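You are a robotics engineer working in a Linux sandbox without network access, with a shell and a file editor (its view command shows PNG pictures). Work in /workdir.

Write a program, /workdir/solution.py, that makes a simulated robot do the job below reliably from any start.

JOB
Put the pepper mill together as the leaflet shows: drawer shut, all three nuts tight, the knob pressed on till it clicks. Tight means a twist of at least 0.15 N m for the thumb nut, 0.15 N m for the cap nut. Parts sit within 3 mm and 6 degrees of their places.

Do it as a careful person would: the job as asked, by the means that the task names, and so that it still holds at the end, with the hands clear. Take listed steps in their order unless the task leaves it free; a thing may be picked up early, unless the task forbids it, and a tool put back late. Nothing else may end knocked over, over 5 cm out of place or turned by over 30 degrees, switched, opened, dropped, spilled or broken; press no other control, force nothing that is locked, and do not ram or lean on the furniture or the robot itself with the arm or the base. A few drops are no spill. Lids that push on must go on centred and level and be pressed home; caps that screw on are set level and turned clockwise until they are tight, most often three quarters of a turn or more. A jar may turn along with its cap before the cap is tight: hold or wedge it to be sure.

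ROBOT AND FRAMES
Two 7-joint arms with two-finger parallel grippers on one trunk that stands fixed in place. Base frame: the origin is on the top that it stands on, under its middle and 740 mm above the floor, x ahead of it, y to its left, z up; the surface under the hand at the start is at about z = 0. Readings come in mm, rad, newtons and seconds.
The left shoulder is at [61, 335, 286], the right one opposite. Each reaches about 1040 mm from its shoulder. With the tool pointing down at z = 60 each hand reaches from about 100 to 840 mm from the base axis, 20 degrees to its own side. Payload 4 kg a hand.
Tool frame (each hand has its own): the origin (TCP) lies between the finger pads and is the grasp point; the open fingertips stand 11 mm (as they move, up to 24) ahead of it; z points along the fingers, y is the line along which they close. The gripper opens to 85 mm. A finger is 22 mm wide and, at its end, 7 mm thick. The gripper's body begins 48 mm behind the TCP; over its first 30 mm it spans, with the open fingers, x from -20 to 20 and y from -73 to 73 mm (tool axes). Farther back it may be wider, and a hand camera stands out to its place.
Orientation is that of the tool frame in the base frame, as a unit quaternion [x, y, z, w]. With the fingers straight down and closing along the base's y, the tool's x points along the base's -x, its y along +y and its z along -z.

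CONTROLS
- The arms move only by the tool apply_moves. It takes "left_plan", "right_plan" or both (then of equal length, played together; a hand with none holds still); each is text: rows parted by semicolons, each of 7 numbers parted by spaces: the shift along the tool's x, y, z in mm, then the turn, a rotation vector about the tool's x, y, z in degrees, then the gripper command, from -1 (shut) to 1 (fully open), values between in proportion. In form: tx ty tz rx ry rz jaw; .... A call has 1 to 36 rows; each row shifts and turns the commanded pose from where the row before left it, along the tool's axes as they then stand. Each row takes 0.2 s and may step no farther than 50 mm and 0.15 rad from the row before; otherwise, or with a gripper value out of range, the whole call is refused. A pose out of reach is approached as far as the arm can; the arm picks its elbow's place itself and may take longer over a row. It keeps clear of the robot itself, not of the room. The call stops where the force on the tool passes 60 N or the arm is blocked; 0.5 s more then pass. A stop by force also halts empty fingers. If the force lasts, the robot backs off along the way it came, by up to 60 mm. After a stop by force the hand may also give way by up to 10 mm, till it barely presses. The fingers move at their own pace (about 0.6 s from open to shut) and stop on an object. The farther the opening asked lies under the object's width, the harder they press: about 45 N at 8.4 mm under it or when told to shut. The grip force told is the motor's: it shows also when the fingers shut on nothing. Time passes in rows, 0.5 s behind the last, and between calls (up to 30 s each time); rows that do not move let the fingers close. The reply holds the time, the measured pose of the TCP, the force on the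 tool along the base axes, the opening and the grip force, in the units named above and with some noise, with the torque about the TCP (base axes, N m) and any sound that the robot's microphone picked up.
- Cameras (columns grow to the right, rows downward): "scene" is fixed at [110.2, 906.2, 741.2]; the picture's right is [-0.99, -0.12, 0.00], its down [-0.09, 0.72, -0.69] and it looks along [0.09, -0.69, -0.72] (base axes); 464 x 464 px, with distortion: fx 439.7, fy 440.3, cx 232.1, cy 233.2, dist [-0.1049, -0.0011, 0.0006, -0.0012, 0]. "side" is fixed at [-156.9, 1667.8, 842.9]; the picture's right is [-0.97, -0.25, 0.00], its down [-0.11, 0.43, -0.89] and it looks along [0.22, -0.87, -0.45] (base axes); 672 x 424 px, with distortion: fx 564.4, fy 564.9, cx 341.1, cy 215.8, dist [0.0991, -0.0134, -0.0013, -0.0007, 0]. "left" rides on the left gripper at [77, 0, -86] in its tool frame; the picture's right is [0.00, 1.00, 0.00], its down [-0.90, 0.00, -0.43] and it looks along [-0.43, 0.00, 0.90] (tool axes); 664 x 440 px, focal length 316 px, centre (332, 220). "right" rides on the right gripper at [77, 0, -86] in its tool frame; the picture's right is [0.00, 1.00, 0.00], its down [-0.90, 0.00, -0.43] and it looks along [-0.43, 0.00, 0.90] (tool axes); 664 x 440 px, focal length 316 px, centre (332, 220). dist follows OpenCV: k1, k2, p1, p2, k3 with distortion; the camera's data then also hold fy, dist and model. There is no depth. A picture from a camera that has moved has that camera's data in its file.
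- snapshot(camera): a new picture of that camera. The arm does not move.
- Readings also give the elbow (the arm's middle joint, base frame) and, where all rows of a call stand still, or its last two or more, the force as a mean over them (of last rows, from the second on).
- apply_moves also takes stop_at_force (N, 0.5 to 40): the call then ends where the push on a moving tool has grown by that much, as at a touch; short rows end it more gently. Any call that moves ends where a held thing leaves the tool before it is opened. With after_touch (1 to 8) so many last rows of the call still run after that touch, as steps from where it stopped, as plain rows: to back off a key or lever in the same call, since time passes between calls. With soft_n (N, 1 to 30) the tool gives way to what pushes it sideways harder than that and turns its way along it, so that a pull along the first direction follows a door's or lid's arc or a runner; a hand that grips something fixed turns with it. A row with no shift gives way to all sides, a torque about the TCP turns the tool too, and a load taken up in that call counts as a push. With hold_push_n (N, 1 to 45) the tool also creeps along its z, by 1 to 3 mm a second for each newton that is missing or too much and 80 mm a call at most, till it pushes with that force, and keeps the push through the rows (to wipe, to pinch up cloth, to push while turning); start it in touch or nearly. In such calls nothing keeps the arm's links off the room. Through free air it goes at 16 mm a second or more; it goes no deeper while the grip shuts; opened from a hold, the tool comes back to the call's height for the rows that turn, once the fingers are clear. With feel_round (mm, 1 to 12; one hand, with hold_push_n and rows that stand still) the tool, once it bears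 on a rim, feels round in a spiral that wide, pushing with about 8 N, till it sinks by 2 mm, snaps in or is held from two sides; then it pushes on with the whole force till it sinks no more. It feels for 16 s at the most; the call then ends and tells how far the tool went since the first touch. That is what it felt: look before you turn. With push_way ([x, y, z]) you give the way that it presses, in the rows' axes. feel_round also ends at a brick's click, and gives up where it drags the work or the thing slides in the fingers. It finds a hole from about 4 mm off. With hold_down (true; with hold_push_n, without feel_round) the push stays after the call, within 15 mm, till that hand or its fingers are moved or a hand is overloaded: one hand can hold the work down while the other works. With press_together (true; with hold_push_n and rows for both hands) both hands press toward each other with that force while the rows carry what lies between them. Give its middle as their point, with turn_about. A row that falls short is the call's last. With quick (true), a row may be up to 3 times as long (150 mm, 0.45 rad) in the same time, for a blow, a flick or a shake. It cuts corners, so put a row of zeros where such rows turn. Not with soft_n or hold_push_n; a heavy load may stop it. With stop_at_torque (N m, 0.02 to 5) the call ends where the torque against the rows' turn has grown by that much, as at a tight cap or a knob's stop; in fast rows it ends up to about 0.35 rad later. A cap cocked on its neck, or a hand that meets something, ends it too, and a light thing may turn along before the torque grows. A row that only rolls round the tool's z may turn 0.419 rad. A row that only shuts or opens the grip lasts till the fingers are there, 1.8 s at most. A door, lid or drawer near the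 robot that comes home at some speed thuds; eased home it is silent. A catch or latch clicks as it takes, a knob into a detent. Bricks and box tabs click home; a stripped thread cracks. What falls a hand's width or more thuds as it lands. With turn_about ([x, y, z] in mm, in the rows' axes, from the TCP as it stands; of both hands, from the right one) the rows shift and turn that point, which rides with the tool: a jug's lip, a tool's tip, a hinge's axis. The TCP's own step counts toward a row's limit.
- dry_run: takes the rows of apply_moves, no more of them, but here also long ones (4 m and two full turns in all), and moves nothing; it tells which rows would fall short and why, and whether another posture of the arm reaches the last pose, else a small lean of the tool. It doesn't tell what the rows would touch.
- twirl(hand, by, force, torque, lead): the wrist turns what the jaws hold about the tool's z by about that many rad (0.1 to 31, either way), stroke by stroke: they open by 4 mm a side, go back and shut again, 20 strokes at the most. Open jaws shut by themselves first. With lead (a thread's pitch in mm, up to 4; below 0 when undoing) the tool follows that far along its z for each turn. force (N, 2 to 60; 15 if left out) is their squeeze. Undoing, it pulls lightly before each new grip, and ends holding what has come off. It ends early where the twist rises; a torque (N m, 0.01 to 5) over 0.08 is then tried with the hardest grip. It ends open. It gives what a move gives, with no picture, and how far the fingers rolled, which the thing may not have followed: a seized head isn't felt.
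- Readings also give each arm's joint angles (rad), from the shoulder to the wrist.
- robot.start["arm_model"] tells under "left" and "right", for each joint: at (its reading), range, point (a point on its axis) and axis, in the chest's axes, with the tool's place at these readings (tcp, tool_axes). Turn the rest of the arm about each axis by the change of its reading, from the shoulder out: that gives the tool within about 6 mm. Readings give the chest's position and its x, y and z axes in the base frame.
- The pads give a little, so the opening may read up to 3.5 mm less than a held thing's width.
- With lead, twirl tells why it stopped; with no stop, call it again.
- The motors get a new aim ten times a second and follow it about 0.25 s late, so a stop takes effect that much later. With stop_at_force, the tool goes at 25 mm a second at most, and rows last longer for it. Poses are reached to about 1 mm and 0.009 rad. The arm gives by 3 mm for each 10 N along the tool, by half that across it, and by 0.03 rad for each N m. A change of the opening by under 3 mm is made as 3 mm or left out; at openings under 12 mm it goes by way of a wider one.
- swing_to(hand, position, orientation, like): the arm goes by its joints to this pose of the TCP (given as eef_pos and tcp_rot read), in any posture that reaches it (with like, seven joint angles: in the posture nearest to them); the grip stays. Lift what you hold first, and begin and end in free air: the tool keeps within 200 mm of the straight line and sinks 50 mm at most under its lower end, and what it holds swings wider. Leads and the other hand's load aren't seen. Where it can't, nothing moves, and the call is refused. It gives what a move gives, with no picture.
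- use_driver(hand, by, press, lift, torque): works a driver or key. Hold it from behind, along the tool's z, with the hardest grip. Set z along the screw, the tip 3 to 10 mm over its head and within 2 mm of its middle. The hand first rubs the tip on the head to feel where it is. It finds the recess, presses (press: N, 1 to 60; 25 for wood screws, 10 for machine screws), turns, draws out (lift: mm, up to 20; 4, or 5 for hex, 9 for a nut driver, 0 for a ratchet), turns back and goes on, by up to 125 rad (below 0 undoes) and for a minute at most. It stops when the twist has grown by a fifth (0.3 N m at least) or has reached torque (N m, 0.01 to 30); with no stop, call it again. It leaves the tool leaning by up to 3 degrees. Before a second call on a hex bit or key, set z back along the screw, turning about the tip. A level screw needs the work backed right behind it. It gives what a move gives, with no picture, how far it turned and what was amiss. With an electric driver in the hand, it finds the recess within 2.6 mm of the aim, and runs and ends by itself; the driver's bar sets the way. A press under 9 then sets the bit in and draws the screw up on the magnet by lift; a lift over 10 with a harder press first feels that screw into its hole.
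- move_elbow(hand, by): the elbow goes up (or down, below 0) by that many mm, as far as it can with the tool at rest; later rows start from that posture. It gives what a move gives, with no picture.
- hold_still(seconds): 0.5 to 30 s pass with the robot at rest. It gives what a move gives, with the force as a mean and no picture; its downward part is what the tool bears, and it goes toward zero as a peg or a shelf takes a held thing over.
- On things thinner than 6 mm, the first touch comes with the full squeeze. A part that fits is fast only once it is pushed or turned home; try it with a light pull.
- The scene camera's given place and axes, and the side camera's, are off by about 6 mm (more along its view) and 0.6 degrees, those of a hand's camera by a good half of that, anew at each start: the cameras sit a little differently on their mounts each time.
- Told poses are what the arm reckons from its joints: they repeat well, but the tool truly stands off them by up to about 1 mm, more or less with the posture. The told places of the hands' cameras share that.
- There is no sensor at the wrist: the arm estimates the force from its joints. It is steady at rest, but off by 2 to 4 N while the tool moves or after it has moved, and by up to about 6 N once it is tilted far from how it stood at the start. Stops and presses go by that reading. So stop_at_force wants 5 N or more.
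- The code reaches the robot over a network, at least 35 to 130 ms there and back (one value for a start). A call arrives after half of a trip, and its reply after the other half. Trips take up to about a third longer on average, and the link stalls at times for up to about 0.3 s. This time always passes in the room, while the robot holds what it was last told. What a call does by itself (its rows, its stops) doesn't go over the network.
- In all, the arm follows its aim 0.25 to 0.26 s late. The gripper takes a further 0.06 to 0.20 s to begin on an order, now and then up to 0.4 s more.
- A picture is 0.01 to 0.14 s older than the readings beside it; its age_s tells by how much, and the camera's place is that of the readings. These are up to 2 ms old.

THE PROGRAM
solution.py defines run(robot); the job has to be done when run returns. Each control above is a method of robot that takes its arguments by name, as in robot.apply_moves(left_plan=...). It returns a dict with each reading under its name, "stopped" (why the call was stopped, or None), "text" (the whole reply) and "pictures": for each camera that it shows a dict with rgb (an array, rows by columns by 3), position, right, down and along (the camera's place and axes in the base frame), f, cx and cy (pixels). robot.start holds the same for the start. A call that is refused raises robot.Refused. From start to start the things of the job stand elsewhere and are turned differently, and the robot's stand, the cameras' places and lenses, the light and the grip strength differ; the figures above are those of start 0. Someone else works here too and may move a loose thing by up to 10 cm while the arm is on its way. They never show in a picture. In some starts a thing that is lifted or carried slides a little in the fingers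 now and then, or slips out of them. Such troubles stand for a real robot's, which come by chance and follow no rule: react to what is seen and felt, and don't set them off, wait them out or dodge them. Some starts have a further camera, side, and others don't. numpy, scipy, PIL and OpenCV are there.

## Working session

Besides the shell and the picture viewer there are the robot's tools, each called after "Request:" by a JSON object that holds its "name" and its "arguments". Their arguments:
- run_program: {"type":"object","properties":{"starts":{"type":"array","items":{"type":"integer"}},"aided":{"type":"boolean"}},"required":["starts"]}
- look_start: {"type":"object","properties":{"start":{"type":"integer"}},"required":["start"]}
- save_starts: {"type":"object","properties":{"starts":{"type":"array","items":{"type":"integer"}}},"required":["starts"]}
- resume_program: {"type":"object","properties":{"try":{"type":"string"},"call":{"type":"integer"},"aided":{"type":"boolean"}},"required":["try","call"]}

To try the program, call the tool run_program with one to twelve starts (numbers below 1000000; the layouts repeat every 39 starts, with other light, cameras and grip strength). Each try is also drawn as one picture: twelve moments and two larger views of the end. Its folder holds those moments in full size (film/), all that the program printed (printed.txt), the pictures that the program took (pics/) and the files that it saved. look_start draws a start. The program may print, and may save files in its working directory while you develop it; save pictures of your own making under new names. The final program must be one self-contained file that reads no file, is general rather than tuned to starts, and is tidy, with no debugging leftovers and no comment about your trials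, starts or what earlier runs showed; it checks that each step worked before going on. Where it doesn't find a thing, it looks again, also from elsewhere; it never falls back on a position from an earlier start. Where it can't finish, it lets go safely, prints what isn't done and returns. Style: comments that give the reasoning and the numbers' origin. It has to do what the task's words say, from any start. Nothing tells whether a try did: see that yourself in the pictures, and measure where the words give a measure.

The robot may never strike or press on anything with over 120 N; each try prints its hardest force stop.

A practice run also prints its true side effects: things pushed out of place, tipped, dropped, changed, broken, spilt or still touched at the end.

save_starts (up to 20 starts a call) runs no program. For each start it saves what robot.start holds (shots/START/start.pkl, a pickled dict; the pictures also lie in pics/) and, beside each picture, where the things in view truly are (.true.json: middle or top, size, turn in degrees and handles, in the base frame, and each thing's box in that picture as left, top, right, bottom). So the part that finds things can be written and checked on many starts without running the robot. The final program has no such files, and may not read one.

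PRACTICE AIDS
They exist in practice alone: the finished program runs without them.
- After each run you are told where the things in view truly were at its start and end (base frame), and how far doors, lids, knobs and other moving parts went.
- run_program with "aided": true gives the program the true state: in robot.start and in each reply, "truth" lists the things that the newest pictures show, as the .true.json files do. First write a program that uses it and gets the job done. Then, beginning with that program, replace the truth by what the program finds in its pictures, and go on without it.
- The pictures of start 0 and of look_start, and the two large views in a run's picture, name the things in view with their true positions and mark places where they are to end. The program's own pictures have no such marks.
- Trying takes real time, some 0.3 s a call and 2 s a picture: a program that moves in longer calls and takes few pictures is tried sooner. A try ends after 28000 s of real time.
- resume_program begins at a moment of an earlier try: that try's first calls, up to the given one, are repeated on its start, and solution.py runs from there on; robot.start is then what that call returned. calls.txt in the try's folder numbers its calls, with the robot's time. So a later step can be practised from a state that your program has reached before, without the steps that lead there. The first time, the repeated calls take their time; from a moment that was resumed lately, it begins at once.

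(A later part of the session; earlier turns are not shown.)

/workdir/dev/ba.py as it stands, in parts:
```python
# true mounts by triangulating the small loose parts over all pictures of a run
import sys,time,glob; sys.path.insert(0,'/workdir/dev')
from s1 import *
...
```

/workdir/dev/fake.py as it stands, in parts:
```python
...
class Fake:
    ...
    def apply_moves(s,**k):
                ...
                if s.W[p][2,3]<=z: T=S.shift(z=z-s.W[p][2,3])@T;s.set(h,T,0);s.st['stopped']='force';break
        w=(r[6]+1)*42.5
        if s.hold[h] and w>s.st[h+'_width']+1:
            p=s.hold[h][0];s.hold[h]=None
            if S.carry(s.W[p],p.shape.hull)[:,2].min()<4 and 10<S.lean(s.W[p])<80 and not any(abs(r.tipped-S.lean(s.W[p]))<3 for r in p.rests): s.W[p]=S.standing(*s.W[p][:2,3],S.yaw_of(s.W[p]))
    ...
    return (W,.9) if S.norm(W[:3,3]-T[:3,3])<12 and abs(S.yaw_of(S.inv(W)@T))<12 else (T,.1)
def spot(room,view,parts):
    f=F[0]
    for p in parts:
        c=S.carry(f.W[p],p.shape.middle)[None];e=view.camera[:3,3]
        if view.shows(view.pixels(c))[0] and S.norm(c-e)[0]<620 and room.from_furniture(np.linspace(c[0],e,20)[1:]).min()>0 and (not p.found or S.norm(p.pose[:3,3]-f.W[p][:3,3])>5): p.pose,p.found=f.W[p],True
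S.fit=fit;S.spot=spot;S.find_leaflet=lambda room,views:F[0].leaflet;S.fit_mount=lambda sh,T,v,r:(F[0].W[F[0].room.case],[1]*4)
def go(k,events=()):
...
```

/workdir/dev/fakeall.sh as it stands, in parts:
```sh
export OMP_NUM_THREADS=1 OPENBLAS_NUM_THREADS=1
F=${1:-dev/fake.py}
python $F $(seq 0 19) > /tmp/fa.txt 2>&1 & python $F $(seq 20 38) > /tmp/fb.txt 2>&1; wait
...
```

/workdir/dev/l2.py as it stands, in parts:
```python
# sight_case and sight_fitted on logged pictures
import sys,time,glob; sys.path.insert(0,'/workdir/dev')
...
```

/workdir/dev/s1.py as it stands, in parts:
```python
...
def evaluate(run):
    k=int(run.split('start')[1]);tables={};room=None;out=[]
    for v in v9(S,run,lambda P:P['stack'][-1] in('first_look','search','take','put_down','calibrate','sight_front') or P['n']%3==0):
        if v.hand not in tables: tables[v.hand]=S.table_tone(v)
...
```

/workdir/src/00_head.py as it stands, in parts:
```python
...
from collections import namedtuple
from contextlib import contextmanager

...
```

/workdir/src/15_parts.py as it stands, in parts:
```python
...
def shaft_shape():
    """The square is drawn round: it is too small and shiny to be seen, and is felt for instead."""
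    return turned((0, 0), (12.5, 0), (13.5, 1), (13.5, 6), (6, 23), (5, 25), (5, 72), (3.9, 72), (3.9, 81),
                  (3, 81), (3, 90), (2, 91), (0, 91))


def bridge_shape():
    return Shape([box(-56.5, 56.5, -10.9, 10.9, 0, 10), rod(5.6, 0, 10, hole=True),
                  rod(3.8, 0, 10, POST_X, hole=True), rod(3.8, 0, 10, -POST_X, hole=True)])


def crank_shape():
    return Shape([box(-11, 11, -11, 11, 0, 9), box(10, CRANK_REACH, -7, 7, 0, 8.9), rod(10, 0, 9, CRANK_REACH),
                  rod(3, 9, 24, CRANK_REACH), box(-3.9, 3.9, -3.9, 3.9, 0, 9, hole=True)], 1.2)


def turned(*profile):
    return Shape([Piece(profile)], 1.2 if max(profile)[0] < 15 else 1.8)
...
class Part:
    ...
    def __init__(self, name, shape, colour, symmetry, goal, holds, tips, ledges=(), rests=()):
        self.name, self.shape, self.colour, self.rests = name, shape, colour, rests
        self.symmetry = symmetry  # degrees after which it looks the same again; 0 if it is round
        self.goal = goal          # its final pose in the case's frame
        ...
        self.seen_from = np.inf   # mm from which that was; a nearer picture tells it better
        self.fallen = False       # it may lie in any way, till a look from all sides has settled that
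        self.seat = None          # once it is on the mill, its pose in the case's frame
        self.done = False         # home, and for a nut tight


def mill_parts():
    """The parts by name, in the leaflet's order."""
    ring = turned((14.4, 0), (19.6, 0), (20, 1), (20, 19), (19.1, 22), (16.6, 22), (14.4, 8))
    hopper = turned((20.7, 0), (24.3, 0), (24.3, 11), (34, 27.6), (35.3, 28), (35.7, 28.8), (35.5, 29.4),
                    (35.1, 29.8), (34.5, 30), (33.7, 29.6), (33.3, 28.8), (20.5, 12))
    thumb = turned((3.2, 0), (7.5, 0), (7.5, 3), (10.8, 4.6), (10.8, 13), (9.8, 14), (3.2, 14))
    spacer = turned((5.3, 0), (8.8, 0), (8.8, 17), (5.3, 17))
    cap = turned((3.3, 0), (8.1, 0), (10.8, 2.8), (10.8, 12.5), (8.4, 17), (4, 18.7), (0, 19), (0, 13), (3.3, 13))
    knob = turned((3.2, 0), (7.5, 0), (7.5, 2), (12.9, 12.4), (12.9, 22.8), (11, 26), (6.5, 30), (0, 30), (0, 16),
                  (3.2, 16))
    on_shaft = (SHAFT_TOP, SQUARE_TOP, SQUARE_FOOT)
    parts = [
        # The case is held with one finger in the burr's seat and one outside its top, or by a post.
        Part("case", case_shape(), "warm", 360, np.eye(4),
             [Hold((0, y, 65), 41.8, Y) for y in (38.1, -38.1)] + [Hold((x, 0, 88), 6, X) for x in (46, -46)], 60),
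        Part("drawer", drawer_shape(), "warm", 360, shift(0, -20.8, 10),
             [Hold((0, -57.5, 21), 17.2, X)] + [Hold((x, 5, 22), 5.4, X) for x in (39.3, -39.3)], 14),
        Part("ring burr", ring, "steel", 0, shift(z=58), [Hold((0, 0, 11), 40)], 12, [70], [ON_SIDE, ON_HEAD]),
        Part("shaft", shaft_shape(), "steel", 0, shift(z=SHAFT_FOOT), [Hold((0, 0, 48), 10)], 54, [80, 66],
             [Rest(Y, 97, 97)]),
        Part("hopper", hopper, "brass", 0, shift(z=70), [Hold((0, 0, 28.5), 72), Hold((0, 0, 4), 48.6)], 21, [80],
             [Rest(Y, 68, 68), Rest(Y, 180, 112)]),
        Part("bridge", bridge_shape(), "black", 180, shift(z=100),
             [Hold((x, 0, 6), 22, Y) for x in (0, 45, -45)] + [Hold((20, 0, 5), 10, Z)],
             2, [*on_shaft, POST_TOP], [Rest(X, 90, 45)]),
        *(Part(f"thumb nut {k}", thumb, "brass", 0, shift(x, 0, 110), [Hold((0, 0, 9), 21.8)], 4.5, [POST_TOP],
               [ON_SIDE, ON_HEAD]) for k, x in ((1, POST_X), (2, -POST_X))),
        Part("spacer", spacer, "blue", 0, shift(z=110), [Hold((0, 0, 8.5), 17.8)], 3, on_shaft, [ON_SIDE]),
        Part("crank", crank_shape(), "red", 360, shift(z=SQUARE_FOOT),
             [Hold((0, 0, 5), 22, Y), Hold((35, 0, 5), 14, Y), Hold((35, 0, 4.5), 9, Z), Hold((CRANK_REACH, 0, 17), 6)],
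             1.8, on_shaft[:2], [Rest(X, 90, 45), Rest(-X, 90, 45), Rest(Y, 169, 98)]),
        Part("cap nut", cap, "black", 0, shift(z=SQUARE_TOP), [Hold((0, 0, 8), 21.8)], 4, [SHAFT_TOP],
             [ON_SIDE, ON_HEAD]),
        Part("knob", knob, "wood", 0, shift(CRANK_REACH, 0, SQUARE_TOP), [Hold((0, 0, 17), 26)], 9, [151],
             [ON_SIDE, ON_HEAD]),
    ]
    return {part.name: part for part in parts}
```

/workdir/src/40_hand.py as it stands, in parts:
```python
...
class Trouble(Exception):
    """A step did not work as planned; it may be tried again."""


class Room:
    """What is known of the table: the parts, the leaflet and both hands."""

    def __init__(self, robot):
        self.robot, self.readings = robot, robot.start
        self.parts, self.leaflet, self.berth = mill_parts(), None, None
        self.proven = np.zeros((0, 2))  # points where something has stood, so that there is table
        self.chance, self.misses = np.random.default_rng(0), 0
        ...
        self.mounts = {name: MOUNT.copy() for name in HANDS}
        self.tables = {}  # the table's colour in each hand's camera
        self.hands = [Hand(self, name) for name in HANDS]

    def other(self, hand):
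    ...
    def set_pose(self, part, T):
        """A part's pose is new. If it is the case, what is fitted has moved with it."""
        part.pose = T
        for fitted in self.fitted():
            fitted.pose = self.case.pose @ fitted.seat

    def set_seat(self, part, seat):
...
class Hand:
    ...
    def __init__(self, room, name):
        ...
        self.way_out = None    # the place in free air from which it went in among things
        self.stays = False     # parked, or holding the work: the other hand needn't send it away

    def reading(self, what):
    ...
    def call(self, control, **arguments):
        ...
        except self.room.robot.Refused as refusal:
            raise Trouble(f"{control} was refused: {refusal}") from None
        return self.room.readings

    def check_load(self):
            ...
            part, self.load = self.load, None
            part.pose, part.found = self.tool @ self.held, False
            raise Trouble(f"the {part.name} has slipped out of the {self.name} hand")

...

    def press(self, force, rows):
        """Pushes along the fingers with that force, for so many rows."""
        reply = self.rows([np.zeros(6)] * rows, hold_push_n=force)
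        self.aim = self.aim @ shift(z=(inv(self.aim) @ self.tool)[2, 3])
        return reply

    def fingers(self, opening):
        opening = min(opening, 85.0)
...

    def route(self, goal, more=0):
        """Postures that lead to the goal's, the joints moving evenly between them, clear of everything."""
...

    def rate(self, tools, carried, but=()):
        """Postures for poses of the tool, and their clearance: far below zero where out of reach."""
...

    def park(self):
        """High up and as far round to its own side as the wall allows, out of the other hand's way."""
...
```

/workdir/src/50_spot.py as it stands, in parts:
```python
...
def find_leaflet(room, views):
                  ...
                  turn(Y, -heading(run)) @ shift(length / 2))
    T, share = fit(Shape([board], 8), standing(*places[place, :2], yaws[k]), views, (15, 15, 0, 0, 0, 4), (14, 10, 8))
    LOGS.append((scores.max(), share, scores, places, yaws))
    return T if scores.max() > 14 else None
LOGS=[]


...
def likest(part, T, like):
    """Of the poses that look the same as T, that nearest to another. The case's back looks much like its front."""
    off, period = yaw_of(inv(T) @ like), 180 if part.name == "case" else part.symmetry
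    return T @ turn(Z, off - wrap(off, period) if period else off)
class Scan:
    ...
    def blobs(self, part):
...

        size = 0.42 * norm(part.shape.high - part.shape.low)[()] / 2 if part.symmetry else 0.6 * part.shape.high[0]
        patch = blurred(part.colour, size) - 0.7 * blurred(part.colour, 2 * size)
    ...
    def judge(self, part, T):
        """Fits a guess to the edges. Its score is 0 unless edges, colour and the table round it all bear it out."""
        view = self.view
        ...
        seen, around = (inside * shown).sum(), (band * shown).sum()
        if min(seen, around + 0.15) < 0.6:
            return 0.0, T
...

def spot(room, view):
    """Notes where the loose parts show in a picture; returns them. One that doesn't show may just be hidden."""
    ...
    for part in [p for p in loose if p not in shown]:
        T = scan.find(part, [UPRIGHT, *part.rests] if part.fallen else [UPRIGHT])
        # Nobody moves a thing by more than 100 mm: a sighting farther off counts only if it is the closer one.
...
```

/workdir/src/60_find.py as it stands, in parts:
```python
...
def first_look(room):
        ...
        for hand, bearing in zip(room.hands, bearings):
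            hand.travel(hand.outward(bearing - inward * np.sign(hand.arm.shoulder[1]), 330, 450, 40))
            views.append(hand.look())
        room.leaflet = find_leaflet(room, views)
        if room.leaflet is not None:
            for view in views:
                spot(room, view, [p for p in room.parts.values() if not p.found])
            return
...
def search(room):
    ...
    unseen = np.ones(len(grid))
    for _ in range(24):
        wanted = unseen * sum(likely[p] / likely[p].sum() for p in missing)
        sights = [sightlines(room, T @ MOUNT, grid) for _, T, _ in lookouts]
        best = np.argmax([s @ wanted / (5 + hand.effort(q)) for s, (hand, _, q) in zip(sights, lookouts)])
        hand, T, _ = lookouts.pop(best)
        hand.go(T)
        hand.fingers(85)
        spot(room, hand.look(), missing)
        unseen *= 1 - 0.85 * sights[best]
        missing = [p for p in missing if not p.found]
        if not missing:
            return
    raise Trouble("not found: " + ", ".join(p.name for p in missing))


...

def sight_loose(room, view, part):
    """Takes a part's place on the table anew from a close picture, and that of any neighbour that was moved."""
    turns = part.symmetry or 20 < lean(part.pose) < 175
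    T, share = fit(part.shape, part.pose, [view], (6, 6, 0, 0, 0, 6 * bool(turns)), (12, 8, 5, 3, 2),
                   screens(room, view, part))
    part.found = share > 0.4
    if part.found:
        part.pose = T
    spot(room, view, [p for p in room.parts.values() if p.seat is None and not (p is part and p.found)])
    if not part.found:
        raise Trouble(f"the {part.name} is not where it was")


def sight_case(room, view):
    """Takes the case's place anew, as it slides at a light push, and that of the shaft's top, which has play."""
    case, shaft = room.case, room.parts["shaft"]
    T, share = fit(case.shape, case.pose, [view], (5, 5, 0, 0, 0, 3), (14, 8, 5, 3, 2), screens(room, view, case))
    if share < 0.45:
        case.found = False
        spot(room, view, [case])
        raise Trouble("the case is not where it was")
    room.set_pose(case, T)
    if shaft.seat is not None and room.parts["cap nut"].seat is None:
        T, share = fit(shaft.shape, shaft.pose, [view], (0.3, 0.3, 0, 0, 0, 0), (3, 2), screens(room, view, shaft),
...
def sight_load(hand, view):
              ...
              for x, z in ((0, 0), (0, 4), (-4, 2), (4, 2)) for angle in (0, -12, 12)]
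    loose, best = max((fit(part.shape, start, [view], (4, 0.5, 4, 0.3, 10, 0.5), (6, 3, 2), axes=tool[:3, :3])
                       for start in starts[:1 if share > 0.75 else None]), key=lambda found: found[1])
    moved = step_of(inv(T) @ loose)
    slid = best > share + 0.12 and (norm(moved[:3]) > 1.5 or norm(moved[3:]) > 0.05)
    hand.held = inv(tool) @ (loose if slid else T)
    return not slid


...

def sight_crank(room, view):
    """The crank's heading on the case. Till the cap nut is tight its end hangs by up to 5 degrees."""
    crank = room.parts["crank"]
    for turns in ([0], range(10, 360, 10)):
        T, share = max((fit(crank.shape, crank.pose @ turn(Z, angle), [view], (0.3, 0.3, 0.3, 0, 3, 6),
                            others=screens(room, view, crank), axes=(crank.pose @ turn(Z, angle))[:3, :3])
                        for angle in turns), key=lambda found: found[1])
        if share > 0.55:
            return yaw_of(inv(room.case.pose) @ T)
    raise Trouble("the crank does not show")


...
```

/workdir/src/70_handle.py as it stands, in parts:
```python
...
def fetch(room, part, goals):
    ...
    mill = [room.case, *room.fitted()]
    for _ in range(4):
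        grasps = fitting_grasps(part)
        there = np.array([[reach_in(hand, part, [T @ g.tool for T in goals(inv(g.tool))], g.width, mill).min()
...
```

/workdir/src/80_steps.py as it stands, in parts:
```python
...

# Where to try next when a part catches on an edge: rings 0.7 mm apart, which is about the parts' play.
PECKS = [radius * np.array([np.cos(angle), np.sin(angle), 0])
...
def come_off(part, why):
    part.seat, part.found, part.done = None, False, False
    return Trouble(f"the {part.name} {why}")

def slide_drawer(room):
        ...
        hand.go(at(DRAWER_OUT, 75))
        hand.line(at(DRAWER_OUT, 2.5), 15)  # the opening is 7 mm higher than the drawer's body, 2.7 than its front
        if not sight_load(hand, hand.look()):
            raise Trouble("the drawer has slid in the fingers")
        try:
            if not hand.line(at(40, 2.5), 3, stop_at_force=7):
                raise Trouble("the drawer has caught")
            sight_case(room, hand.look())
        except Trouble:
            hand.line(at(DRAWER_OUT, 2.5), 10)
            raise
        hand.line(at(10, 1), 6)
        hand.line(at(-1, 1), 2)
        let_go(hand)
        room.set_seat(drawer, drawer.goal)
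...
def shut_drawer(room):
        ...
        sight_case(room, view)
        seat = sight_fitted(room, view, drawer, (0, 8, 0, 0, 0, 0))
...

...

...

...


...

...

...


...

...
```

```bash
cd /workdir
cat > /tmp/e.py <<'EOF'
import sys; sys.path.insert(0,'/workdir/dev')
from u import *
f='src/15_parts.py'
sub(f,'box(-56.5, 56.5, -10.9, 10.9, 0, 10), rod(5.6,','box(-57, 57, -11, 11, 0, 10), rod(5.65,')
sub(f,'rod(3.8, 0, 10, POST_X, hole=True), rod(3.8,','rod(3.7, 0, 10, POST_X, hole=True), rod(3.7,')
redef(f,'crank_shape','''
def crank_shape():
    pin = Piece([(0, 9), (2.9, 9), (2.9, 22.6), (1.8, 24), (0, 24)], at=shift(CRANK_REACH))
    return Shape([box(-11, 11, -11, 11, 0, 9), box(10, CRANK_REACH, -6.8, 6.8, 0, 8.9), rod(9.9, 0, 9, CRANK_REACH),
                  pin, box(-3.9, 3.9, -3.9, 3.9, 0, 9, hole=True)], 1.2)
''')
sub(f,'''(6, 23), (5, 25), (5, 72), (3.9, 72), (3.9, 81),
                  (3, 81), (3, 90),''','''(6, 22.5), (5, 25), (5, 71), (4, 71), (4, 80),
                  (2.9, 80), (2.9, 90),''')
sub(f,'''        self.name, self.shape, self.colour, self.rests = name, shape, colour, rests
''','''        self.name, self.shape, self.rests = name, shape, [UPRIGHT, *rests]
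        self.colour, self.fill = colour  # the colour's name, and the share of its outline that shows in it
''')
sub(f,'''        self.fallen = False       # it may lie in any way, till a look from all sides has settled that
''','''        self.unsure = name == "case"  # how it lies, or which way it faces, is yet to be settled by close looks
        self.wound = 0.0          # rad by which a nut has been turned down
''')
s=open('/workdir/'+f).read();i=s.index('def mill_parts')
open('/workdir/'+f,'w').write(s[:i]+'''def mill_parts():
    """The parts by name, in the leaflet's order."""
    ring = turned((14.3, 0), (19.5, 0), (19.9, 1), (19.9, 19), (19.4, 22), (16.7, 22), (14.3, 8.8))
    hopper = turned((20.7, 0), (24.5, 0), (24.5, 11), (34, 27.6), (35.3, 28), (35.7, 28.8), (35.5, 29.4),
                    (35.1, 29.8), (34.5, 30), (33.7, 29.6), (33.3, 28.8), (20.7, 11.6))
    thumb = turned((3.1, 0), (7.5, 0), (7.5, 3), (10.85, 4.3), (10.85, 13), (9.95, 14), (3.1, 14))
    spacer = turned((5.2, 0), (8.9, 0), (8.9, 17), (5.2, 17))
    cap = turned((3.3, 0), (8.1, 0), (10.8, 2.8), (10.8, 12.5), (8.4, 17), (4, 18.7), (0, 19), (0, 13), (3.3, 13))
    knob = turned((3.2, 0), (7.5, 0), (7.5, 2), (12.9, 12.4), (12.9, 22.8), (11, 26), (6.5, 30), (0, 30), (0, 16),
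                  (3.2, 16))
    on_shaft = (SHAFT_TOP, SQUARE_TOP, SQUARE_FOOT)
    parts = [
        # The case is held with one finger in the burr's seat and one outside its top, or by a post.
        Part("case", case_shape(), ("warm", 0.7), 360, np.eye(4),
             [Hold((0, y, 65), 41.8, Y) for y in (38.1, -38.1)] + [Hold((x, 0, 88), 6, X) for x in (46, -46)], 60),
        Part("drawer", drawer_shape(), ("warm", 0.92), 360, shift(0, -20.8, 10),
             [Hold((0, -57.5, 21), 17.2, X)] + [Hold((x, 5, 22), 5.4, X) for x in (39.3, -39.3)]
             + [Hold((x, 10, 17.6), 35.2, Z) for x in (36, -36)] + [Hold((0, -57.5, 21), 17.2, Z)],
             14, [], [Rest(Y, 85, 85), Rest(-Y, 85, 85)]),
        Part("ring burr", ring, ("steel", 0.45), 0, shift(z=58), [Hold((0, 0, 11), 40)], 12, [70],
             [ON_SIDE, ON_HEAD]),
        Part("shaft", shaft_shape(), ("steel", 0.65), 0, shift(z=SHAFT_FOOT), [Hold((0, 0, 48), 10)], 54, [80, 66],
             [Rest(Y, 97, 97)]),
        Part("hopper", hopper, ("brass", 0.6), 0, shift(z=70), [Hold((0, 0, 28.5), 72), Hold((0, 0, 4), 49)], 21,
             [80], [Rest(Y, 68, 68), Rest(Y, 180, 112)]),
        Part("bridge", bridge_shape(), ("black", 0.95), 180, shift(z=100),
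             [Hold((x, 0, 6), 22, Y) for x in (0, 45, -45)] + [Hold((20, 0, 5), 10, Z)],
             2, [*on_shaft, POST_TOP], [Rest(X, 90, 45)]),
        *(Part(f"thumb nut {k}", thumb, ("brass", 0.9), 0, shift(x, 0, 110), [Hold((0, 0, 9), 21.8)], 4.5,
               [POST_TOP], [ON_SIDE, ON_HEAD]) for k, x in ((1, POST_X), (2, -POST_X))),
        Part("spacer", spacer, ("blue", 0.6), 0, shift(z=110), [Hold((0, 0, 8.5), 17.8)], 3, on_shaft, [ON_SIDE]),
        Part("crank", crank_shape(), ("red", 0.9), 360, shift(z=SQUARE_FOOT),
             [Hold((0, 0, 5), 22, Y), Hold((35, 0, 5), 14, Y), Hold((35, 0, 4.5), 9, Z), Hold((CRANK_REACH, 0, 17), 6)],
             1.8, on_shaft[:2], [Rest(X, 90, 45), Rest(-X, 90, 45), Rest(Y, 169, 98)]),
        Part("cap nut", cap, ("black", 0.95), 0, shift(z=SQUARE_TOP), [Hold((0, 0, 8), 21.8)], 4, [SHAFT_TOP],
             [Rest(Y, 46, 46), ON_SIDE, Rest(Y, 118, 28), ON_HEAD]),
        Part("knob", knob, ("wood", 0.9), 0, shift(CRANK_REACH, 0, SQUARE_TOP), [Hold((0, 0, 17), 26)], 9, [151],
             [Rest(Y, 67, 67), ON_SIDE, Rest(Y, 136, 46), ON_HEAD]),
    ]
    return {part.name: part for part in parts}
''')

f='src/50_spot.py'
sub(f,'''    T, share = fit(Shape([board], 8), standing(*places[place, :2], yaws[k]), views, (15, 15, 0, 0, 0, 4), (14, 10, 8))
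    LOGS.append((scores.max(), share, scores, places, yaws))
    return T if scores.max() > 14 else None
LOGS=[]
''','''    T, _ = fit(Shape([board], 8), standing(*places[place, :2], yaws[k]), views, (15, 15, 0, 0, 0, 4), (14, 10, 8))
    return T if scores.max() > 22 else None  # one picture that shows all of it can give 25
''')
s=open('/workdir/'+f).read();i=s.index('        if min(seen, around + 0.15) < 0.6:')
open('/workdir/'+f,'w').write(s[:i]+'''        if seen < 0.75 or around < 0.5 or (band * table).sum() < 0.5 * around:
            return 0.0, T
        return edges + min(((inside * own).sum() / seen - (band * own).sum() / around) / part.fill, 1), T

    def find(self, part):
        """The best score of a part anywhere in the picture, and its pose there."""
        guesses = [T for rest in part.rests[:None if part.unsure else 1] for T in self.guesses(part, rest)]
        return best([self.judge(part, T) for T in guesses + [part.pose] * part.found] or [(0.0, None)])


def best(scored):
    return max(scored, key=lambda entry: entry[0])


def spot(room, view):
    """Notes where the loose parts show in a picture; returns them. One that doesn't show may just be hidden."""
    scan, eye, shown = Scan(room, view), view.camera[:3, 3], []
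    loose = [p for p in room.parts.values() if p.seat is None and all(hand.load is not p for hand in room.hands)]

    def note(part, T):
        far = norm(eye - T[:3, 3])
        if not part.found or far < part.seen_from + 30 or norm((T - part.pose)[:3, 3]) > 2 + far / 40:
            room.set_pose(part, T if part.pose is None else likest(part, T, part.pose))
            part.found, part.seen_from = True, far
        scan.cover(part, T)
        shown.append(part)

    # Large parts go first, and those plainly in their places before the others: what they cover can't be mistaken.
    loose.sort(key=lambda p: (-p.shape.radius, p.found))
    for part in loose:
        score, T = scan.judge(part, part.pose) if part.found else (0, None)
        if score > 1.8:
            note(part, T)
    for part in [p for p in loose if p not in shown]:
        score, T = scan.find(part)
        # Corners of other things score up to 1.5. Nobody moves a thing by more than 100 mm, so a sighting
        # farther off than that counts only if it is the closer one.
        if score > 1.52 and (not part.found or norm((T - part.pose)[:3, 3]) < 120
                             or norm(eye - T[:3, 3]) < part.seen_from):
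            note(part, T)
        elif part.found:
            scan.cover(part, part.pose)
    return shown
''')
sub(f,'''"""Fits a guess to the edges. Its score is 0 unless edges, colour and the table round it all bear it out."""''','''"""Fits a guess to the edges and scores it: up to 1 each for edges and colour, if it has table round it."""''')
sub(f,'''"""Of the poses that look the same as T, that nearest to another. The case's back looks much like its front."""
    off, period = yaw_of(inv(T) @ like), 180 if''','''"""Of the poses that look the same as T, that nearest to another. The case's four sides look much alike."""
    off, period = yaw_of(inv(T) @ like), 90 if''')
sub(f,'norm(part.shape.high - part.shape.low)[()] / 2 if','norm(part.shape.high - part.shape.middle) if')

f='src/40_hand.py'
sub(f,'''    """A step did not work as planned; it may be tried again."""
''','''    """A step did not work as planned; it may be tried again."""


class Refusal(Trouble):
    """The robot would not make a move."""


class Stuck(Exception):
    """Trying again is of no use."""
''')
sub(f,'''        self.tables = {}  # the table's colour in each hand's camera
''','''        self.tables = {}  # the table's colour in each hand's camera
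        self.heard = ""   # the sounds that the microphone has picked up
''')
sub(f,'''        self.stays = False     # parked, or holding the work: the other hand needn't send it away
''','''        self.parked = False    # high up, out of the other hand's way
        self.steadying = False  # it holds the work for the other hand
        self.calibrated = False
''')
sub(f,'''            raise Trouble(f"{control} was refused: {refusal}") from None
''','''            raise Refusal(f"{control} was refused: {refusal}") from None
        self.room.heard += "".join(line for line in self.room.readings["text"].split("\\n") if "heard" in line)
''')
sub(f,'''            part.pose, part.found = self.tool @ self.held, False
''','''            part.pose, part.found, part.unsure = self.tool @ self.held, False, True
''')
s=open('/workdir/'+f).read();i=s.index('    def route(');j=s.index('    def rate(');k=s.index('    def park(')
open('/workdir/'+f,'w').write(s[:i]+'''    def route(self, goal, spare, more):
        """Postures that lead to the goal's, the joints moving evenly between them, with so many mm to spare."""
        nodes, carried = self.stations(self.joints, goal, more), self.carried()
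        at_ends = self.room.clearance(self, nodes[:2], carried, under_way=True)

        def clear(Q):  # near an end that has less room, it is enough to be gaining some
            wanted = (at_ends - 1 + 50 * np.abs(Q[:, None] - nodes[:2])[..., :6].max(-1)).min(1)
            return self.room.clearance(self, Q, carried, under_way=True) > np.minimum(wanted, spare)

        queue, done = [(0.0, 0.0, [0])], set(np.flatnonzero(~clear(nodes)))
        while queue:
            _, spent, path = heapq.heappop(queue)
            here, a, b = path[-1], nodes[path[-2:][0]], nodes[path[-1]]
            count = int(max(np.abs(b - a)[:6].max() / 0.025, abs(b[6] - a[6]) / 0.12)) + 2
            if here in done or not clear(np.linspace(a, b, count)).all():
                continue
            if here == 1:
                return nodes[path]
            done.add(here)
            for k in set(range(len(nodes))) - done:
                cost = spent + 0.8 + self.effort(nodes[k], b)
                heapq.heappush(queue, (cost + self.effort(goal, nodes[k]), cost, path + [k]))
        return None

    def swing(self, path):
        for a, b in zip(path, path[1:]):
            # Over 1.3 rad an arc would leave the 200 mm within which swing_to keeps to even joint moves.
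            for q in np.linspace(a, b, int(max(np.abs(b - a)[:6].max() / 1.3, abs(b[6] - a[6]) / 2.8)) + 2)[1:]:
                T = self.arm.chain(q[None])[2][0]
                stopped = self.call("swing_to", hand=self.name, position=T[:3, 3].tolist(), like=q.tolist(),
                                    orientation=Rotation.from_matrix(T[:3, :3]).as_quat().tolist())["stopped"]
                self.aim, self.parked = self.tool if stopped else T, False
                self.check_load()
                if stopped:
                    raise Trouble(f"the {self.name} hand was stopped on its way: {stopped}")

    def back_out(self):
        if self.way_out is not None and norm(self.way_out - self.aim[:3, 3]) > 4:
            self.line(pose(self.way_out, self.aim[:3, :3]))
        self.way_out = None

    def posture(self, goal):
        Q, usable = self.arm.solve(goal)
        if not usable[0]:
            raise Trouble(f"a pose is out of the {self.name} hand's reach")
        return Q[0]

    def travel(self, goal):
        """Through free air to a posture. Swings keep the planned postures; rows would not."""
        self.back_out()
        # The robot refuses ways that pass close by itself; a wider one may do.
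        for spare, more in ((15, 0), (35, 120), (55, 160), (15, 160), (5, 160)):
            path = self.route(goal, spare, more)
            if path is not None:
                with suppress(Refusal):
                    return self.swing(path)
        raise Trouble(f"no clear way for the {self.name} hand")

'''+s[j:k]+'''    def park(self, work):
        """Goes high up, as far as need be from the postures in which the other arm is to work."""
        other, bearings = self.room.other(self), np.sign(self.arm.shoulder[1]) * np.arange(-45, 61, 15)
        Q, usable = self.arm.solve([self.outward(bearing, *place) for bearing in bearings
                                    for place in ((240, 420, 0), (190, 560, 20))])
        Q[:, 6] = np.clip(0, self.joints[6] - 1, self.joints[6] + 1)
        Q = np.r_[[self.joints], Q[usable & (self.room.clearance(self, Q, self.carried()) > 20)]]
        centres, radii = self.arm.balls(Q, self.carried())
        apart = (from_balls(centres, *other.arm.balls(work, other.carried())) - radii)[:, 5:].min(1)
        # A working elbow strays by up to 200 mm. The upper arms' roots, which can't make way, are left out.
        costs = self.effort(Q) + np.maximum(240 - apart, 0) ** 2 / 600
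        costs[0] += -15 if self.parked else 999
        if costs.argmin():
            self.travel(Q[costs.argmin()])
            self.parked = True

    def go(self, goal):
        """Travels to a pose, the other hand out of the way; what follows is undone by going back to that pose."""
        posture, other = self.posture(goal), self.room.other(self)
        self.back_out()
        if not other.steadying:
            other.park(np.linspace(self.joints, posture, 4))
        self.travel(posture)
        self.way_out = goal[:3, 3]
''')
sub('src/00_head.py','import contextmanager','import contextmanager, suppress')

f='src/60_find.py'
sub(f,'''            hand.travel(hand.outward(bearing - inward * np.sign(hand.arm.shoulder[1]), 330, 450, 40))
            views.append(hand.look())
''','''            hand.travel(hand.posture(hand.outward(bearing - inward * np.sign(hand.arm.shoulder[1]), 330, 450, 40)))
            views.append(hand.look())
            room.tables.setdefault(hand.name, table_tone(views[-1]))
''')
sub(f,'spot(room, view, [p for p in room.parts.values() if not p.found])','spot(room, view)')
sub(f,'''    for _ in range(24):
        wanted = unseen * sum(likely[p] / likely[p].sum() for p in missing)
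        sights = [sightlines(room, T @ MOUNT, grid) for _, T, _ in lookouts]
        best = np.argmax([s @ wanted / (5 + hand.effort(q)) for s, (hand, _, q) in zip(sights, lookouts)])
        hand, T, _ = lookouts.pop(best)
        hand.go(T)
        hand.fingers(85)
        spot(room, hand.look(), missing)
        unseen *= 1 - 0.85 * sights[best]
        missing = [p for p in missing if not p.found]
        if not missing:
            return
    raise Trouble("not found: " + ", ".join(p.name for p in missing))
''','''    for looks in range(min(36, len(lookouts))):
        wanted = unseen * sum(likely[p] / likely[p].sum() for p in missing)
        sights = [sightlines(room, T @ MOUNT, grid) for _, T, _ in lookouts]
        k = np.argmax([s @ wanted / (5 + hand.effort(q)) for s, (hand, _, q) in zip(sights, lookouts)])
        hand, T, _ = lookouts.pop(k)
        for part in missing:  # what isn't soon found standing may have been knocked over
            part.unsure |= looks >= (16 if part.pose is None else 3)
        with suppress(Trouble):
            hand.go(T)
            hand.fingers(85)
            spot(room, hand.look())
            unseen *= 1 - 0.85 * sights[k]
        missing = [p for p in missing if not p.found]
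        if not missing:
            return
    raise Stuck("not found: " + ", ".join(p.name for p in missing))


def look_aslant(room, part, bearings):
    """A close picture of a part from whichever of these bearings a hand gets to soonest."""
    point, options = carry(part.pose, part.shape.bulk), []
    for bearing, slope, facing in itertools.product(bearings, (42, 55), (-1, 1)):
        way = carry(turn(Z, bearing) @ turn(Y, -slope), X)
        eye = point + way * (170 + part.shape.radius)
        line = np.linspace(point + 10 * way, eye, 12)
        if min(room.from_furniture(line).min(), *(from_part(line, p).min() for p in room.resting([part]))) > 8:
            # The middle of what the fingers leave free of the picture lies 13 degrees from their line.
            tool = tool_down((0, 0, 0), bearing + 90 + 90 * facing, 13 + facing * (90 - slope))
            options.append(pose(eye - (tool @ MOUNT)[:3, 3]) @ tool)
    costs = []
    for hand in room.hands:
        Q, gaps = hand.rate(options, gripper_balls(85))
        costs.append(np.where(gaps > 8, hand.effort(Q) + np.maximum(40 - gaps, 0) / 4 + room.whim(len(Q)), np.inf))
    if not np.isfinite(costs).any():
        raise Trouble(f"no place from which to look at the {part.name}")
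    h, k = np.unravel_index(np.argmin(costs), np.shape(costs))
    room.hands[h].go(options[k])
    room.hands[h].fingers(85)
    return room.hands[h].look()


def settle_case(room):
    """The posts tell the case's sides from its ends, and the dark opening for the drawer its front from its back."""
    case = room.case
    view = look_aslant(room, case, yaw_of(case.pose) + np.add.outer([45, 135, 225, 315], [-10, 10]).ravel())
    others = screens(room, view, case)
    T, share = fit(case.shape, case.pose, [view], (8, 8, 0, 0, 0, 4), (16, 10, 6, 3, 2), others)
    if share < 0.45:
        case.found = False
        raise Trouble("the case is not where it was")
    posts = [fit(case.shape, T @ turn(Z, angle), [view], (1, 1, 1, 0, 0, 0), (4, 2), others,
                 lambda points: points[:, 2] > 72)[1] for angle in (0, 90)]
    T = T @ turn(Z, 90 * np.argmax(posts))
    if carry(inv(T), view.camera[:3, 3])[1] > 0:
        T = T @ turn(Z, 180)
    middle, rim = (np.median(sample(view.smooth, view.pixels(carry(T, block(xs, [-55], range(30, 41, 2))))[None]) + 6)
                   for xs in (range(-30, 31, 5), (-50, -48, 48, 50)))
    room.set_pose(case, T if middle < 0.78 * rim else T @ turn(Z, 180))  # the opening has about half the light


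def settle(room, part):
    """Tells how a fallen part lies, by trying every way on pictures from two sides."""
    views = [look_aslant(room, part, np.arange(0, 360, 30))]
    with suppress(Trouble):
        first = heading((views[0].camera - part.pose)[:3, 3])
        views.append(look_aslant(room, part, first + np.arange(70, 291, 20)))
    place, others, tried = carry(part.pose, part.shape.bulk)[:2], screens(room, views[0], part), []
    for rest in part.rests:
        lying, turns = on_table(part, turn(rest.axis, rest.tipped) @ pose(-part.shape.bulk)), rest.tipped % 180 > 0
        for yaw in range(0, 360 if turns else part.symmetry or 1, 15 if part.shape.radius > 40 else 30):
            T, share = fit(part.shape, standing(*place, yaw) @ lying, views,
                           (6, 6, 0.1, 0, 0, 12 * bool(turns or part.symmetry)), (12, 7, 4, 2), others)
            tried.append((share, T))
    share, part.pose = best(tried)
    if share < 0.45:
        part.found = False
        raise Trouble(f"how the {part.name} lies is not to be made out")


def locate(room):
    """Makes sure that it is known where and how every part stands."""
    search(room)
    for part in room.parts.values():
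        if part.unsure and part is not room.case:
            settle(room, part)
        elif part.unsure and not room.fitted():
            settle_case(room)
        part.unsure = False
''')
redef(f,'sight_loose','''
def sight_loose(room, view, part):
    """Takes a part's place on the table anew from a close picture, and that of any neighbour that was moved."""
    spot(room, view)
    # Half behind the fingers, or as steel in the hand's shadow, it can be told by its edges alone.
    turns = part.symmetry or 20 < lean(part.pose) < 175
    T, share = fit(part.shape, part.pose, [view], (6, 6, 0, 0, 0, 6 * bool(turns)), (9, 5, 3, 2),
                   screens(room, view, part))
    if share < 0.42:
        part.found = False
        raise Trouble(f"the {part.name} is not where it was")
    room.set_pose(part, T)
''')
sub(f,'''def sight_case(room, view):
    """Takes the case's place anew, as it slides at a light push, and that of the shaft's top, which has play."""
    case, shaft = room.case, room.parts["shaft"]
    T, share = fit(case.shape, case.pose, [view], (5, 5, 0, 0, 0, 3), (14, 8, 5, 3, 2), screens(room, view, case))
    if share < 0.45:
        case.found = False
        spot(room, view, [case])
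        raise Trouble("the case is not where it was")
    room.set_pose(case, T)
''','''def sight_case(room, view, pivot=None):
    """Takes the case's place anew, as it slides at a light push, and that of the shaft's top, which has play.

    pivot: a place on the case about which it may have been turned clockwise.
    """
    case, shaft, before, tried = room.case, room.parts["shaft"], room.case.pose, []
    for angle in [0] if pivot is None else range(0, -270, -8):
        room.set_pose(case, before @ pivot @ turn(Z, angle) @ inv(pivot) if angle else before)
        tried.append(fit(case.shape, case.pose, [view], (5, 5, 0, 0, 0, 3), (14, 8, 5, 3, 2),
                         screens(room, view, case))[::-1])
        if tried[-1][0] > 0.75:
            break
    share, T = best(tried)
    case.found, case.seen_from = share > 0.55, 0.0
    room.set_pose(case, T if case.found else before)
    if not case.found:
        spot(room, view)
        raise Trouble("the case is not where it was")
''')
sub(f,'''    loose, best = max((fit(part.shape, start, [view], (4, 0.5, 4, 0.3, 10, 0.5), (6, 3, 2), axes=tool[:3, :3])
                       for start in starts[:1 if share > 0.75 else None]), key=lambda found: found[1])
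    moved = step_of(inv(T) @ loose)
    slid = best > share + 0.12 and (norm(moved[:3]) > 1.5 or norm(moved[3:]) > 0.05)
    hand.held = inv(tool) @ (loose if slid else T)
    return not slid
''','''    most, loose = best(fit(part.shape, start, [view], (4, 0.5, 4, 0.3, 10, 0.5), (6, 3, 2), axes=tool[:3, :3])[::-1]
                       for start in starts[:1 if share > 0.75 else None])
    gripped = carry(inv(hand.held), pivot[:3, 3])
    slid = most > share + 0.15 and (norm(carry(loose, gripped) - carry(T, gripped)) > 3 or lean(inv(T) @ loose) > 4.5)
    hand.held = inv(tool) @ (loose if slid or most > share + 0.27 else T)
    return most > 0.5 and not slid
''')
redef(f,'sight_fitted','''
def sight_fitted(room, view, part, freedom, seats=None):
    """A fitted part's pose in the case's frame as the picture shows it, sought from these seats; or None."""
    # What lies under the fingertips' height on it is sunk among the other parts, and their edges would mislead.
    share, T = best(fit(part.shape, room.case.pose @ seat, [view], freedom, (6, 4, 3, 2), screens(room, view, part),
                        lambda points: points[:, 2] > part.tips - 2, (room.case.pose @ seat)[:3, :3])[::-1]
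                    for seat in seats or [part.seat])
    return inv(room.case.pose) @ T if share > 0.5 else None
''')
redef(f,'sight_crank','''
def sight_crank(room, view):
    """The crank's heading on the case. Till the cap nut is tight its end hangs by up to 11 degrees."""
    crank = room.parts["crank"]
    for turns in ([0], range(10, 360, 10)):
        seats = [crank.seat @ turn(Z, angle) @ turn(Y, droop) for angle in turns for droop in (1, 8)]
        seen = sight_fitted(room, view, crank, (0.5, 0.5, 0.5, 0, 4, 6), seats)
        if seen is not None:
            return yaw_of(seen)
    raise Trouble("the crank does not show")
''')
redef(f,'calibrate','''
def calibrate(room):
    """Finds how each camera sits on its hand: seen from all sides, the case must stay in one place."""
    case = room.case
    for hand in sorted(room.hands, key=lambda h: h.parked):
        x, y = case.pose[:2, 3]
        bearing, views = heading((x, y) - hand.arm.shoulder[:2]), []
        tools = [tool_down((x, y, z), bearing + roll) for roll, z in ((-135, 170), (-45, 220), (45, 170), (135, 220))]
        Q, gaps = hand.rate(tools, gripper_balls(85))
        if hand.calibrated or gaps.min() < 10:
            continue
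        for tool in tools if hand.effort(Q[0]) < hand.effort(Q[-1]) else tools[::-1]:
            hand.go(tool)
            hand.fingers(85)
            views.append(hand.look())
        T, shares = fit_mount(case.shape, case.pose, views, (16, 10, 6, 4, 3, 2, 2))
        if len(shares) < 4 or min(shares) < 0.6:
            room.mounts[hand.name], case.found = MOUNT.copy(), False
            raise Trouble("the case did not show in one place from all sides")
        room.set_pose(case, T)
        hand.calibrated, case.seen_from = True, 0.0
''')

f='src/70_handle.py'
sub(f,'[UPRIGHT, *part.rests]','part.rests')
sub(f,'''    part.pose = T
    hand.back_out()
    sight_loose(room, hand.look(), part)
''','''    room.set_pose(part, T)
    hand.back_out()
    part.unsure = lean(hand.tool @ turn(X, 180)) > 25 or lean(T) > 20  # so it may have tipped or rolled
    sight_loose(room, hand.look(), part)
    locate(room)
''')
sub(f,'''    for _ in range(4):
        grasps = fitting''','''    for _ in range(6):
        grasps = fitting''')

f='src/80_steps.py'
sub(f,'''        hand.line(at(DRAWER_OUT, 2.5), 15)  # the opening is 7 mm higher than the drawer's body, 2.7 than its front
        if not sight_load(hand, hand.look()):
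            raise Trouble("the drawer has slid in the fingers")
        try:
            if not hand.line(at(40, 2.5), 3, stop_at_force=7):
                raise Trouble("the drawer has caught")
            sight_case(room, hand.look())
        except Trouble:
            hand.line(at(DRAWER_OUT, 2.5), 10)
            raise
        hand.line(at(10, 1), 6)
        hand.line(at(-1, 1), 2)
''','''        # The opening is 7 mm higher than the drawer's body and 2.4 mm higher than its front.
        if not sight_load(hand, hand.look(at(DRAWER_OUT, 3.5))):
            raise Trouble("the drawer has slid in the fingers")
        hand.line(at(DRAWER_OUT - 3, 3.5))
        if not hand.line(at(60, 3.5), 3, stop_at_force=7):
            hand.line(at(DRAWER_OUT, 3.5), 10)
            room.case.unsure = True
            raise Trouble("the drawer has caught")
        hand.line(at(14, 1), 6)
        hand.line(at(-1, 0.8), 2)
''')
sub(f,'''        seat = sight_fitted(room, view, drawer, (0, 8, 0, 0, 0, 0))
        if seat is None:
''','''        seat = sight_fitted(room, view, drawer, (0.3, 8, 0, 0, 0, 0),
                            [shift(y=-out) @ drawer.goal for out in range(0, 60, 6)])
        if seat is None:
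            room.case.unsure = True
''')
sub(f,'''    part.seat, part.found, part.done = None, False, False
''','''    part.seat, part.found, part.unsure, part.done, part.wound = None, False, True, False, 0.0
''')
sub(f,'''    seen = sight_fitted(room, view, part)
    if seen is None or norm((inv(seat) @ seen)[:3, 3]) > 3 or lean(seen) > 8:
''','''    # The crank's end hangs down. One picture tells a height only to about 2 mm; the next ledge is 9 mm up.
    droops = (0, 8) if part.name == "crank" else (0,)
    seen = sight_fitted(room, view, part, (1, 1, 1.5, 2, 3, 3 * bool(part.symmetry)), [seat @ turn(Y, a) for a in droops])
    if seen is None or norm((inv(seat) @ seen)[:3, 3]) > 4.5 or lean(seen) > 8 + max(droops):
''')
redef(f,'screw_down','''
def screw_down(room, hand, nut, tight=True):
    """Turns a nut down till it is tight, or else only till it is nearly on its seat."""
    whole, stopped = 2 * np.pi * RUN_DOWN, ""
    for _ in range(9):
        hand.go(turning_grip(hand, nut, nut.pose) @ shift(z=-30))
        hand.fingers(34)
        view, before = hand.look(), room.case.pose
        sight_case(room, view, nut.goal)
        seen = sight_fitted(room, view, nut, (0.4, 0.4, 3, 0, 0, 0))
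        if seen is None:
            raise come_off(nut, "is not on its thread")
        # The twist is proven by the wrist's reading, by the hardest grip slipping (at 0.3 to 0.4 N m), or by
        # the whole mill turning along on the table (at about 0.45 N m).
        proven = "torque asked" in stopped or "too hard" in stopped or yaw_of(inv(before) @ room.case.pose) < -8
        nut.done = proven and nut.wound > whole - 8 and seen[2, 3] - nut.goal[2, 3] < 3
        if nut.done or not tight and nut.wound > whole - 5.5:
            return
        if not hand.line(turning_grip(hand, nut, nut.pose), 4, stop_at_force=10):
            raise Trouble(f"the fingers met something on their way to the {nut.name}")
        reply = hand.call("twirl", hand=hand.name, force=30, torque=TWIST, lead=1.0,
                          by=float(np.clip(whole + (6 if tight else -4.5) - nut.wound, 1 + 4 * tight, 31)))
        hand.aim, hand.asked, stopped = hand.tool, hand.opening, reply["stopped"] or ""
        nut.wound += reply["fingers rolled"]
        left = max(whole - nut.wound, 0) / (2 * np.pi)
        room.set_seat(nut, shift(z=nut.goal[2, 3] + left - nut.seat[2, 3]) @ nut.seat)
    raise Trouble(f"the {nut.name} does not get tight")
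''')
sub(f,'''TIGHT = 0.35


''','')
sub(f,'''# Where to try next when''','''TWIST = 0.33  # N m: the 0.15 asked for, with a margin for the wrist's reading, which is off by up to 0.15

# Where to try next when''')
sub(f,'''    for nut, short in ((first, 0.6), (second, 0), (first, 0)):''','''    for nut, tight in ((first, False), (second, True), (first, True)):''')
sub(f,'screw_down(room, hands[0], nut, short)','screw_down(room, hands[0], nut, tight)')
sub(f,'''    holder.stays = True
    try:
        screw_down(room, turner, cap)
    finally:
        turner.park()
        holder.fingers(CAGE + 20)
        holder.back_out()
        holder.stays = False
''','''    holder.steadying = True
    try:
        screw_down(room, turner, cap)
    finally:
        holder.steadying = False
        holder.fingers(CAGE + 20)
        turner.park(holder.joints[None])
        holder.back_out()
''')
sub(f,'''    if knob.done:
        return
    turn_crank(room, planned(room)[0], lambda now: 0.0)
    hand, _ = bring(room, knob, seat, 10)
    hand.press(30, 15)  # push fits take 24 N at the most
    leave(room, hand, seat())
    knob.done = True
''','''    if knob.seat is None:
        turn_crank(room, lambda now: 0.0)
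        room.heard = ""
        hand, height = bring(room, knob, seat, 10)
        leave(room, hand, shift(z=height) @ seat())
    # Along the knob's sides the pads would slide, so the shut fingertips press on its top.
    for force in (28, 38):  # push fits take 24 N at the most
        if "snap" not in room.heard:
            hand = min(turners(room, room.parts["cap nut"]) or room.hands, key=lambda h: h.parked)
            top = carry(room.case.pose @ seat(), (0, 0, knob.shape.high[2]))
            tool = tool_down(top, heading(top - hand.arm.shoulder)) @ shift(z=-tip_ahead(0))
            hand.go(tool @ shift(z=-NEAR))
            hand.fingers(0)
            hand.line(tool @ shift(z=-12), 10)
            hand.line(tool @ shift(z=force / 2), 1, stop_at_force=force)  # the arm gives 3 mm for 10 N
            hand.back_out()
    if "snap" not in room.heard:
        raise Trouble("the knob has not clicked")
    room.set_seat(knob, seat())
    knob.done = True
''')
sub(f,'''def turn_crank(room, hand, wanted):
    """Looks at the crank and turns it by its hub to the heading wanted(present heading)."""
    crank = room.parts["crank"]
''','''def turn_crank(room, wanted):
    """Looks at the crank and turns it by its hub to the heading wanted(present heading)."""
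    crank, hand = room.parts["crank"], planned(room)[0]
''')
sub(f,'turn_crank(room, planned(room)[0], lambda now: planned','turn_crank(room, lambda now: planned')
sub('src/40_hand.py','''    def press(self, force, rows):
        """Pushes along the fingers with that force, for so many rows."""
        reply = self.rows([np.zeros(6)] * rows, hold_push_n=force)
        self.aim = self.aim @ shift(z=(inv(self.aim) @ self.tool)[2, 3])
        return reply

''','')
open('/workdir/src/90_run.py','w').write('''

def attempt(room, step, *arguments, tries=10):
    """Runs a step. After a miss the hands set down what they hold, lost parts are sought, and it runs again."""
    for room.misses in range(tries):
        try:
            for hand in room.hands:
                if hand.load:
                    unload(room, hand)
            if room.leaflet is not None:
                locate(room)
            return step(room, *arguments)
        except Trouble as trouble:
            print(f"{step.__name__}: {trouble}")
    raise Stuck(f"{tries} tries at {step.__name__} have failed")


def build(room):
    attempt(room, first_look, tries=2)
    # A hand that can't get all round the case where it first stands is calibrated once it has been moved.
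    for step in (calibrate, make_room, calibrate, slide_drawer):
        attempt(room, step)
    for name in ("ring burr", "shaft", "hopper", "bridge"):
        attempt(room, stack, name)
    attempt(room, thumb_nuts)
    attempt(room, stack, "spacer")
    for step in (fit_crank, fit_cap, fit_knob, shut_drawer):
        attempt(room, step)


def run(robot):
    room = Room(robot)
    try:
        build(room)
    except Stuck as why:
        print(f"Stopping, as {why}. Not done:",
              ", ".join(p.name for p in room.parts.values() if not p.done and p is not room.case))
    for hand in room.hands:
        try:
            if hand.load:
                unload(room, hand)
            hand.park(room.other(hand).joints[None])
        except (Trouble, Stuck) as trouble:
            print(trouble)
''')
sub('dev/fake.py','''def spot(room,view,parts):
    f=F[0]
    for p in parts:''','''def spot(room,view):
    f=F[0]
    for p in [p for p in room.parts.values() if p.seat is None and all(h.load is not p for h in room.hands)]:''')
sub('dev/fake.py','S.fit=fit;','''def settle_case(room): S.look_aslant(room,room.case,S.yaw_of(room.case.pose)+np.add.outer([45,135,225,315],[-10,10]).ravel());room.case.pose=F[0].W[room.case]
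S.settle_case=settle_case;S.table_tone=lambda v:0
S.fit=fit;''')
sub('dev/fake.py',"        w=(r[6]+1)*42.5\n","        w=(r[6]+1)*42.5\n        if k.get('stop_at_force',0)>20: s.st['text']='heard: snap'\n")
EOF
python /tmp/e.py && time bash dev/fakeall.sh
```

```text
0 err 1.3 t1312 snaps 103 cpu 12 wall (29, 345) bridR caseL drawL ringL shafL hoppL bridR thumL thumR15 thumR spacL sq cranL cap R cranL cranL knobL
1 err 1.3 t1307 snaps 104 cpu 13 wall (40, 200) cap L caseL drawL15 drawR ringR shafR hoppL bridL thumL thumR spacL sq cranR cap R cranL knobL30 knobL
2 err 1.3 t1345 snaps 109 cpu 19 wall (31, 85) shafR drawL ringL shafL hoppL bridL thumL30 thumL thumL spacR sq cranR cap L15 cap L cranL cranL knobL30 knobL
3 err 1.3 t1334 snaps 102 cpu 14 wall (31, 182) caseL drawR ringR shafL hoppR15 hoppL bridL thumL thumR spacL sq cranR15 cranL cap L cranL cranL knobR
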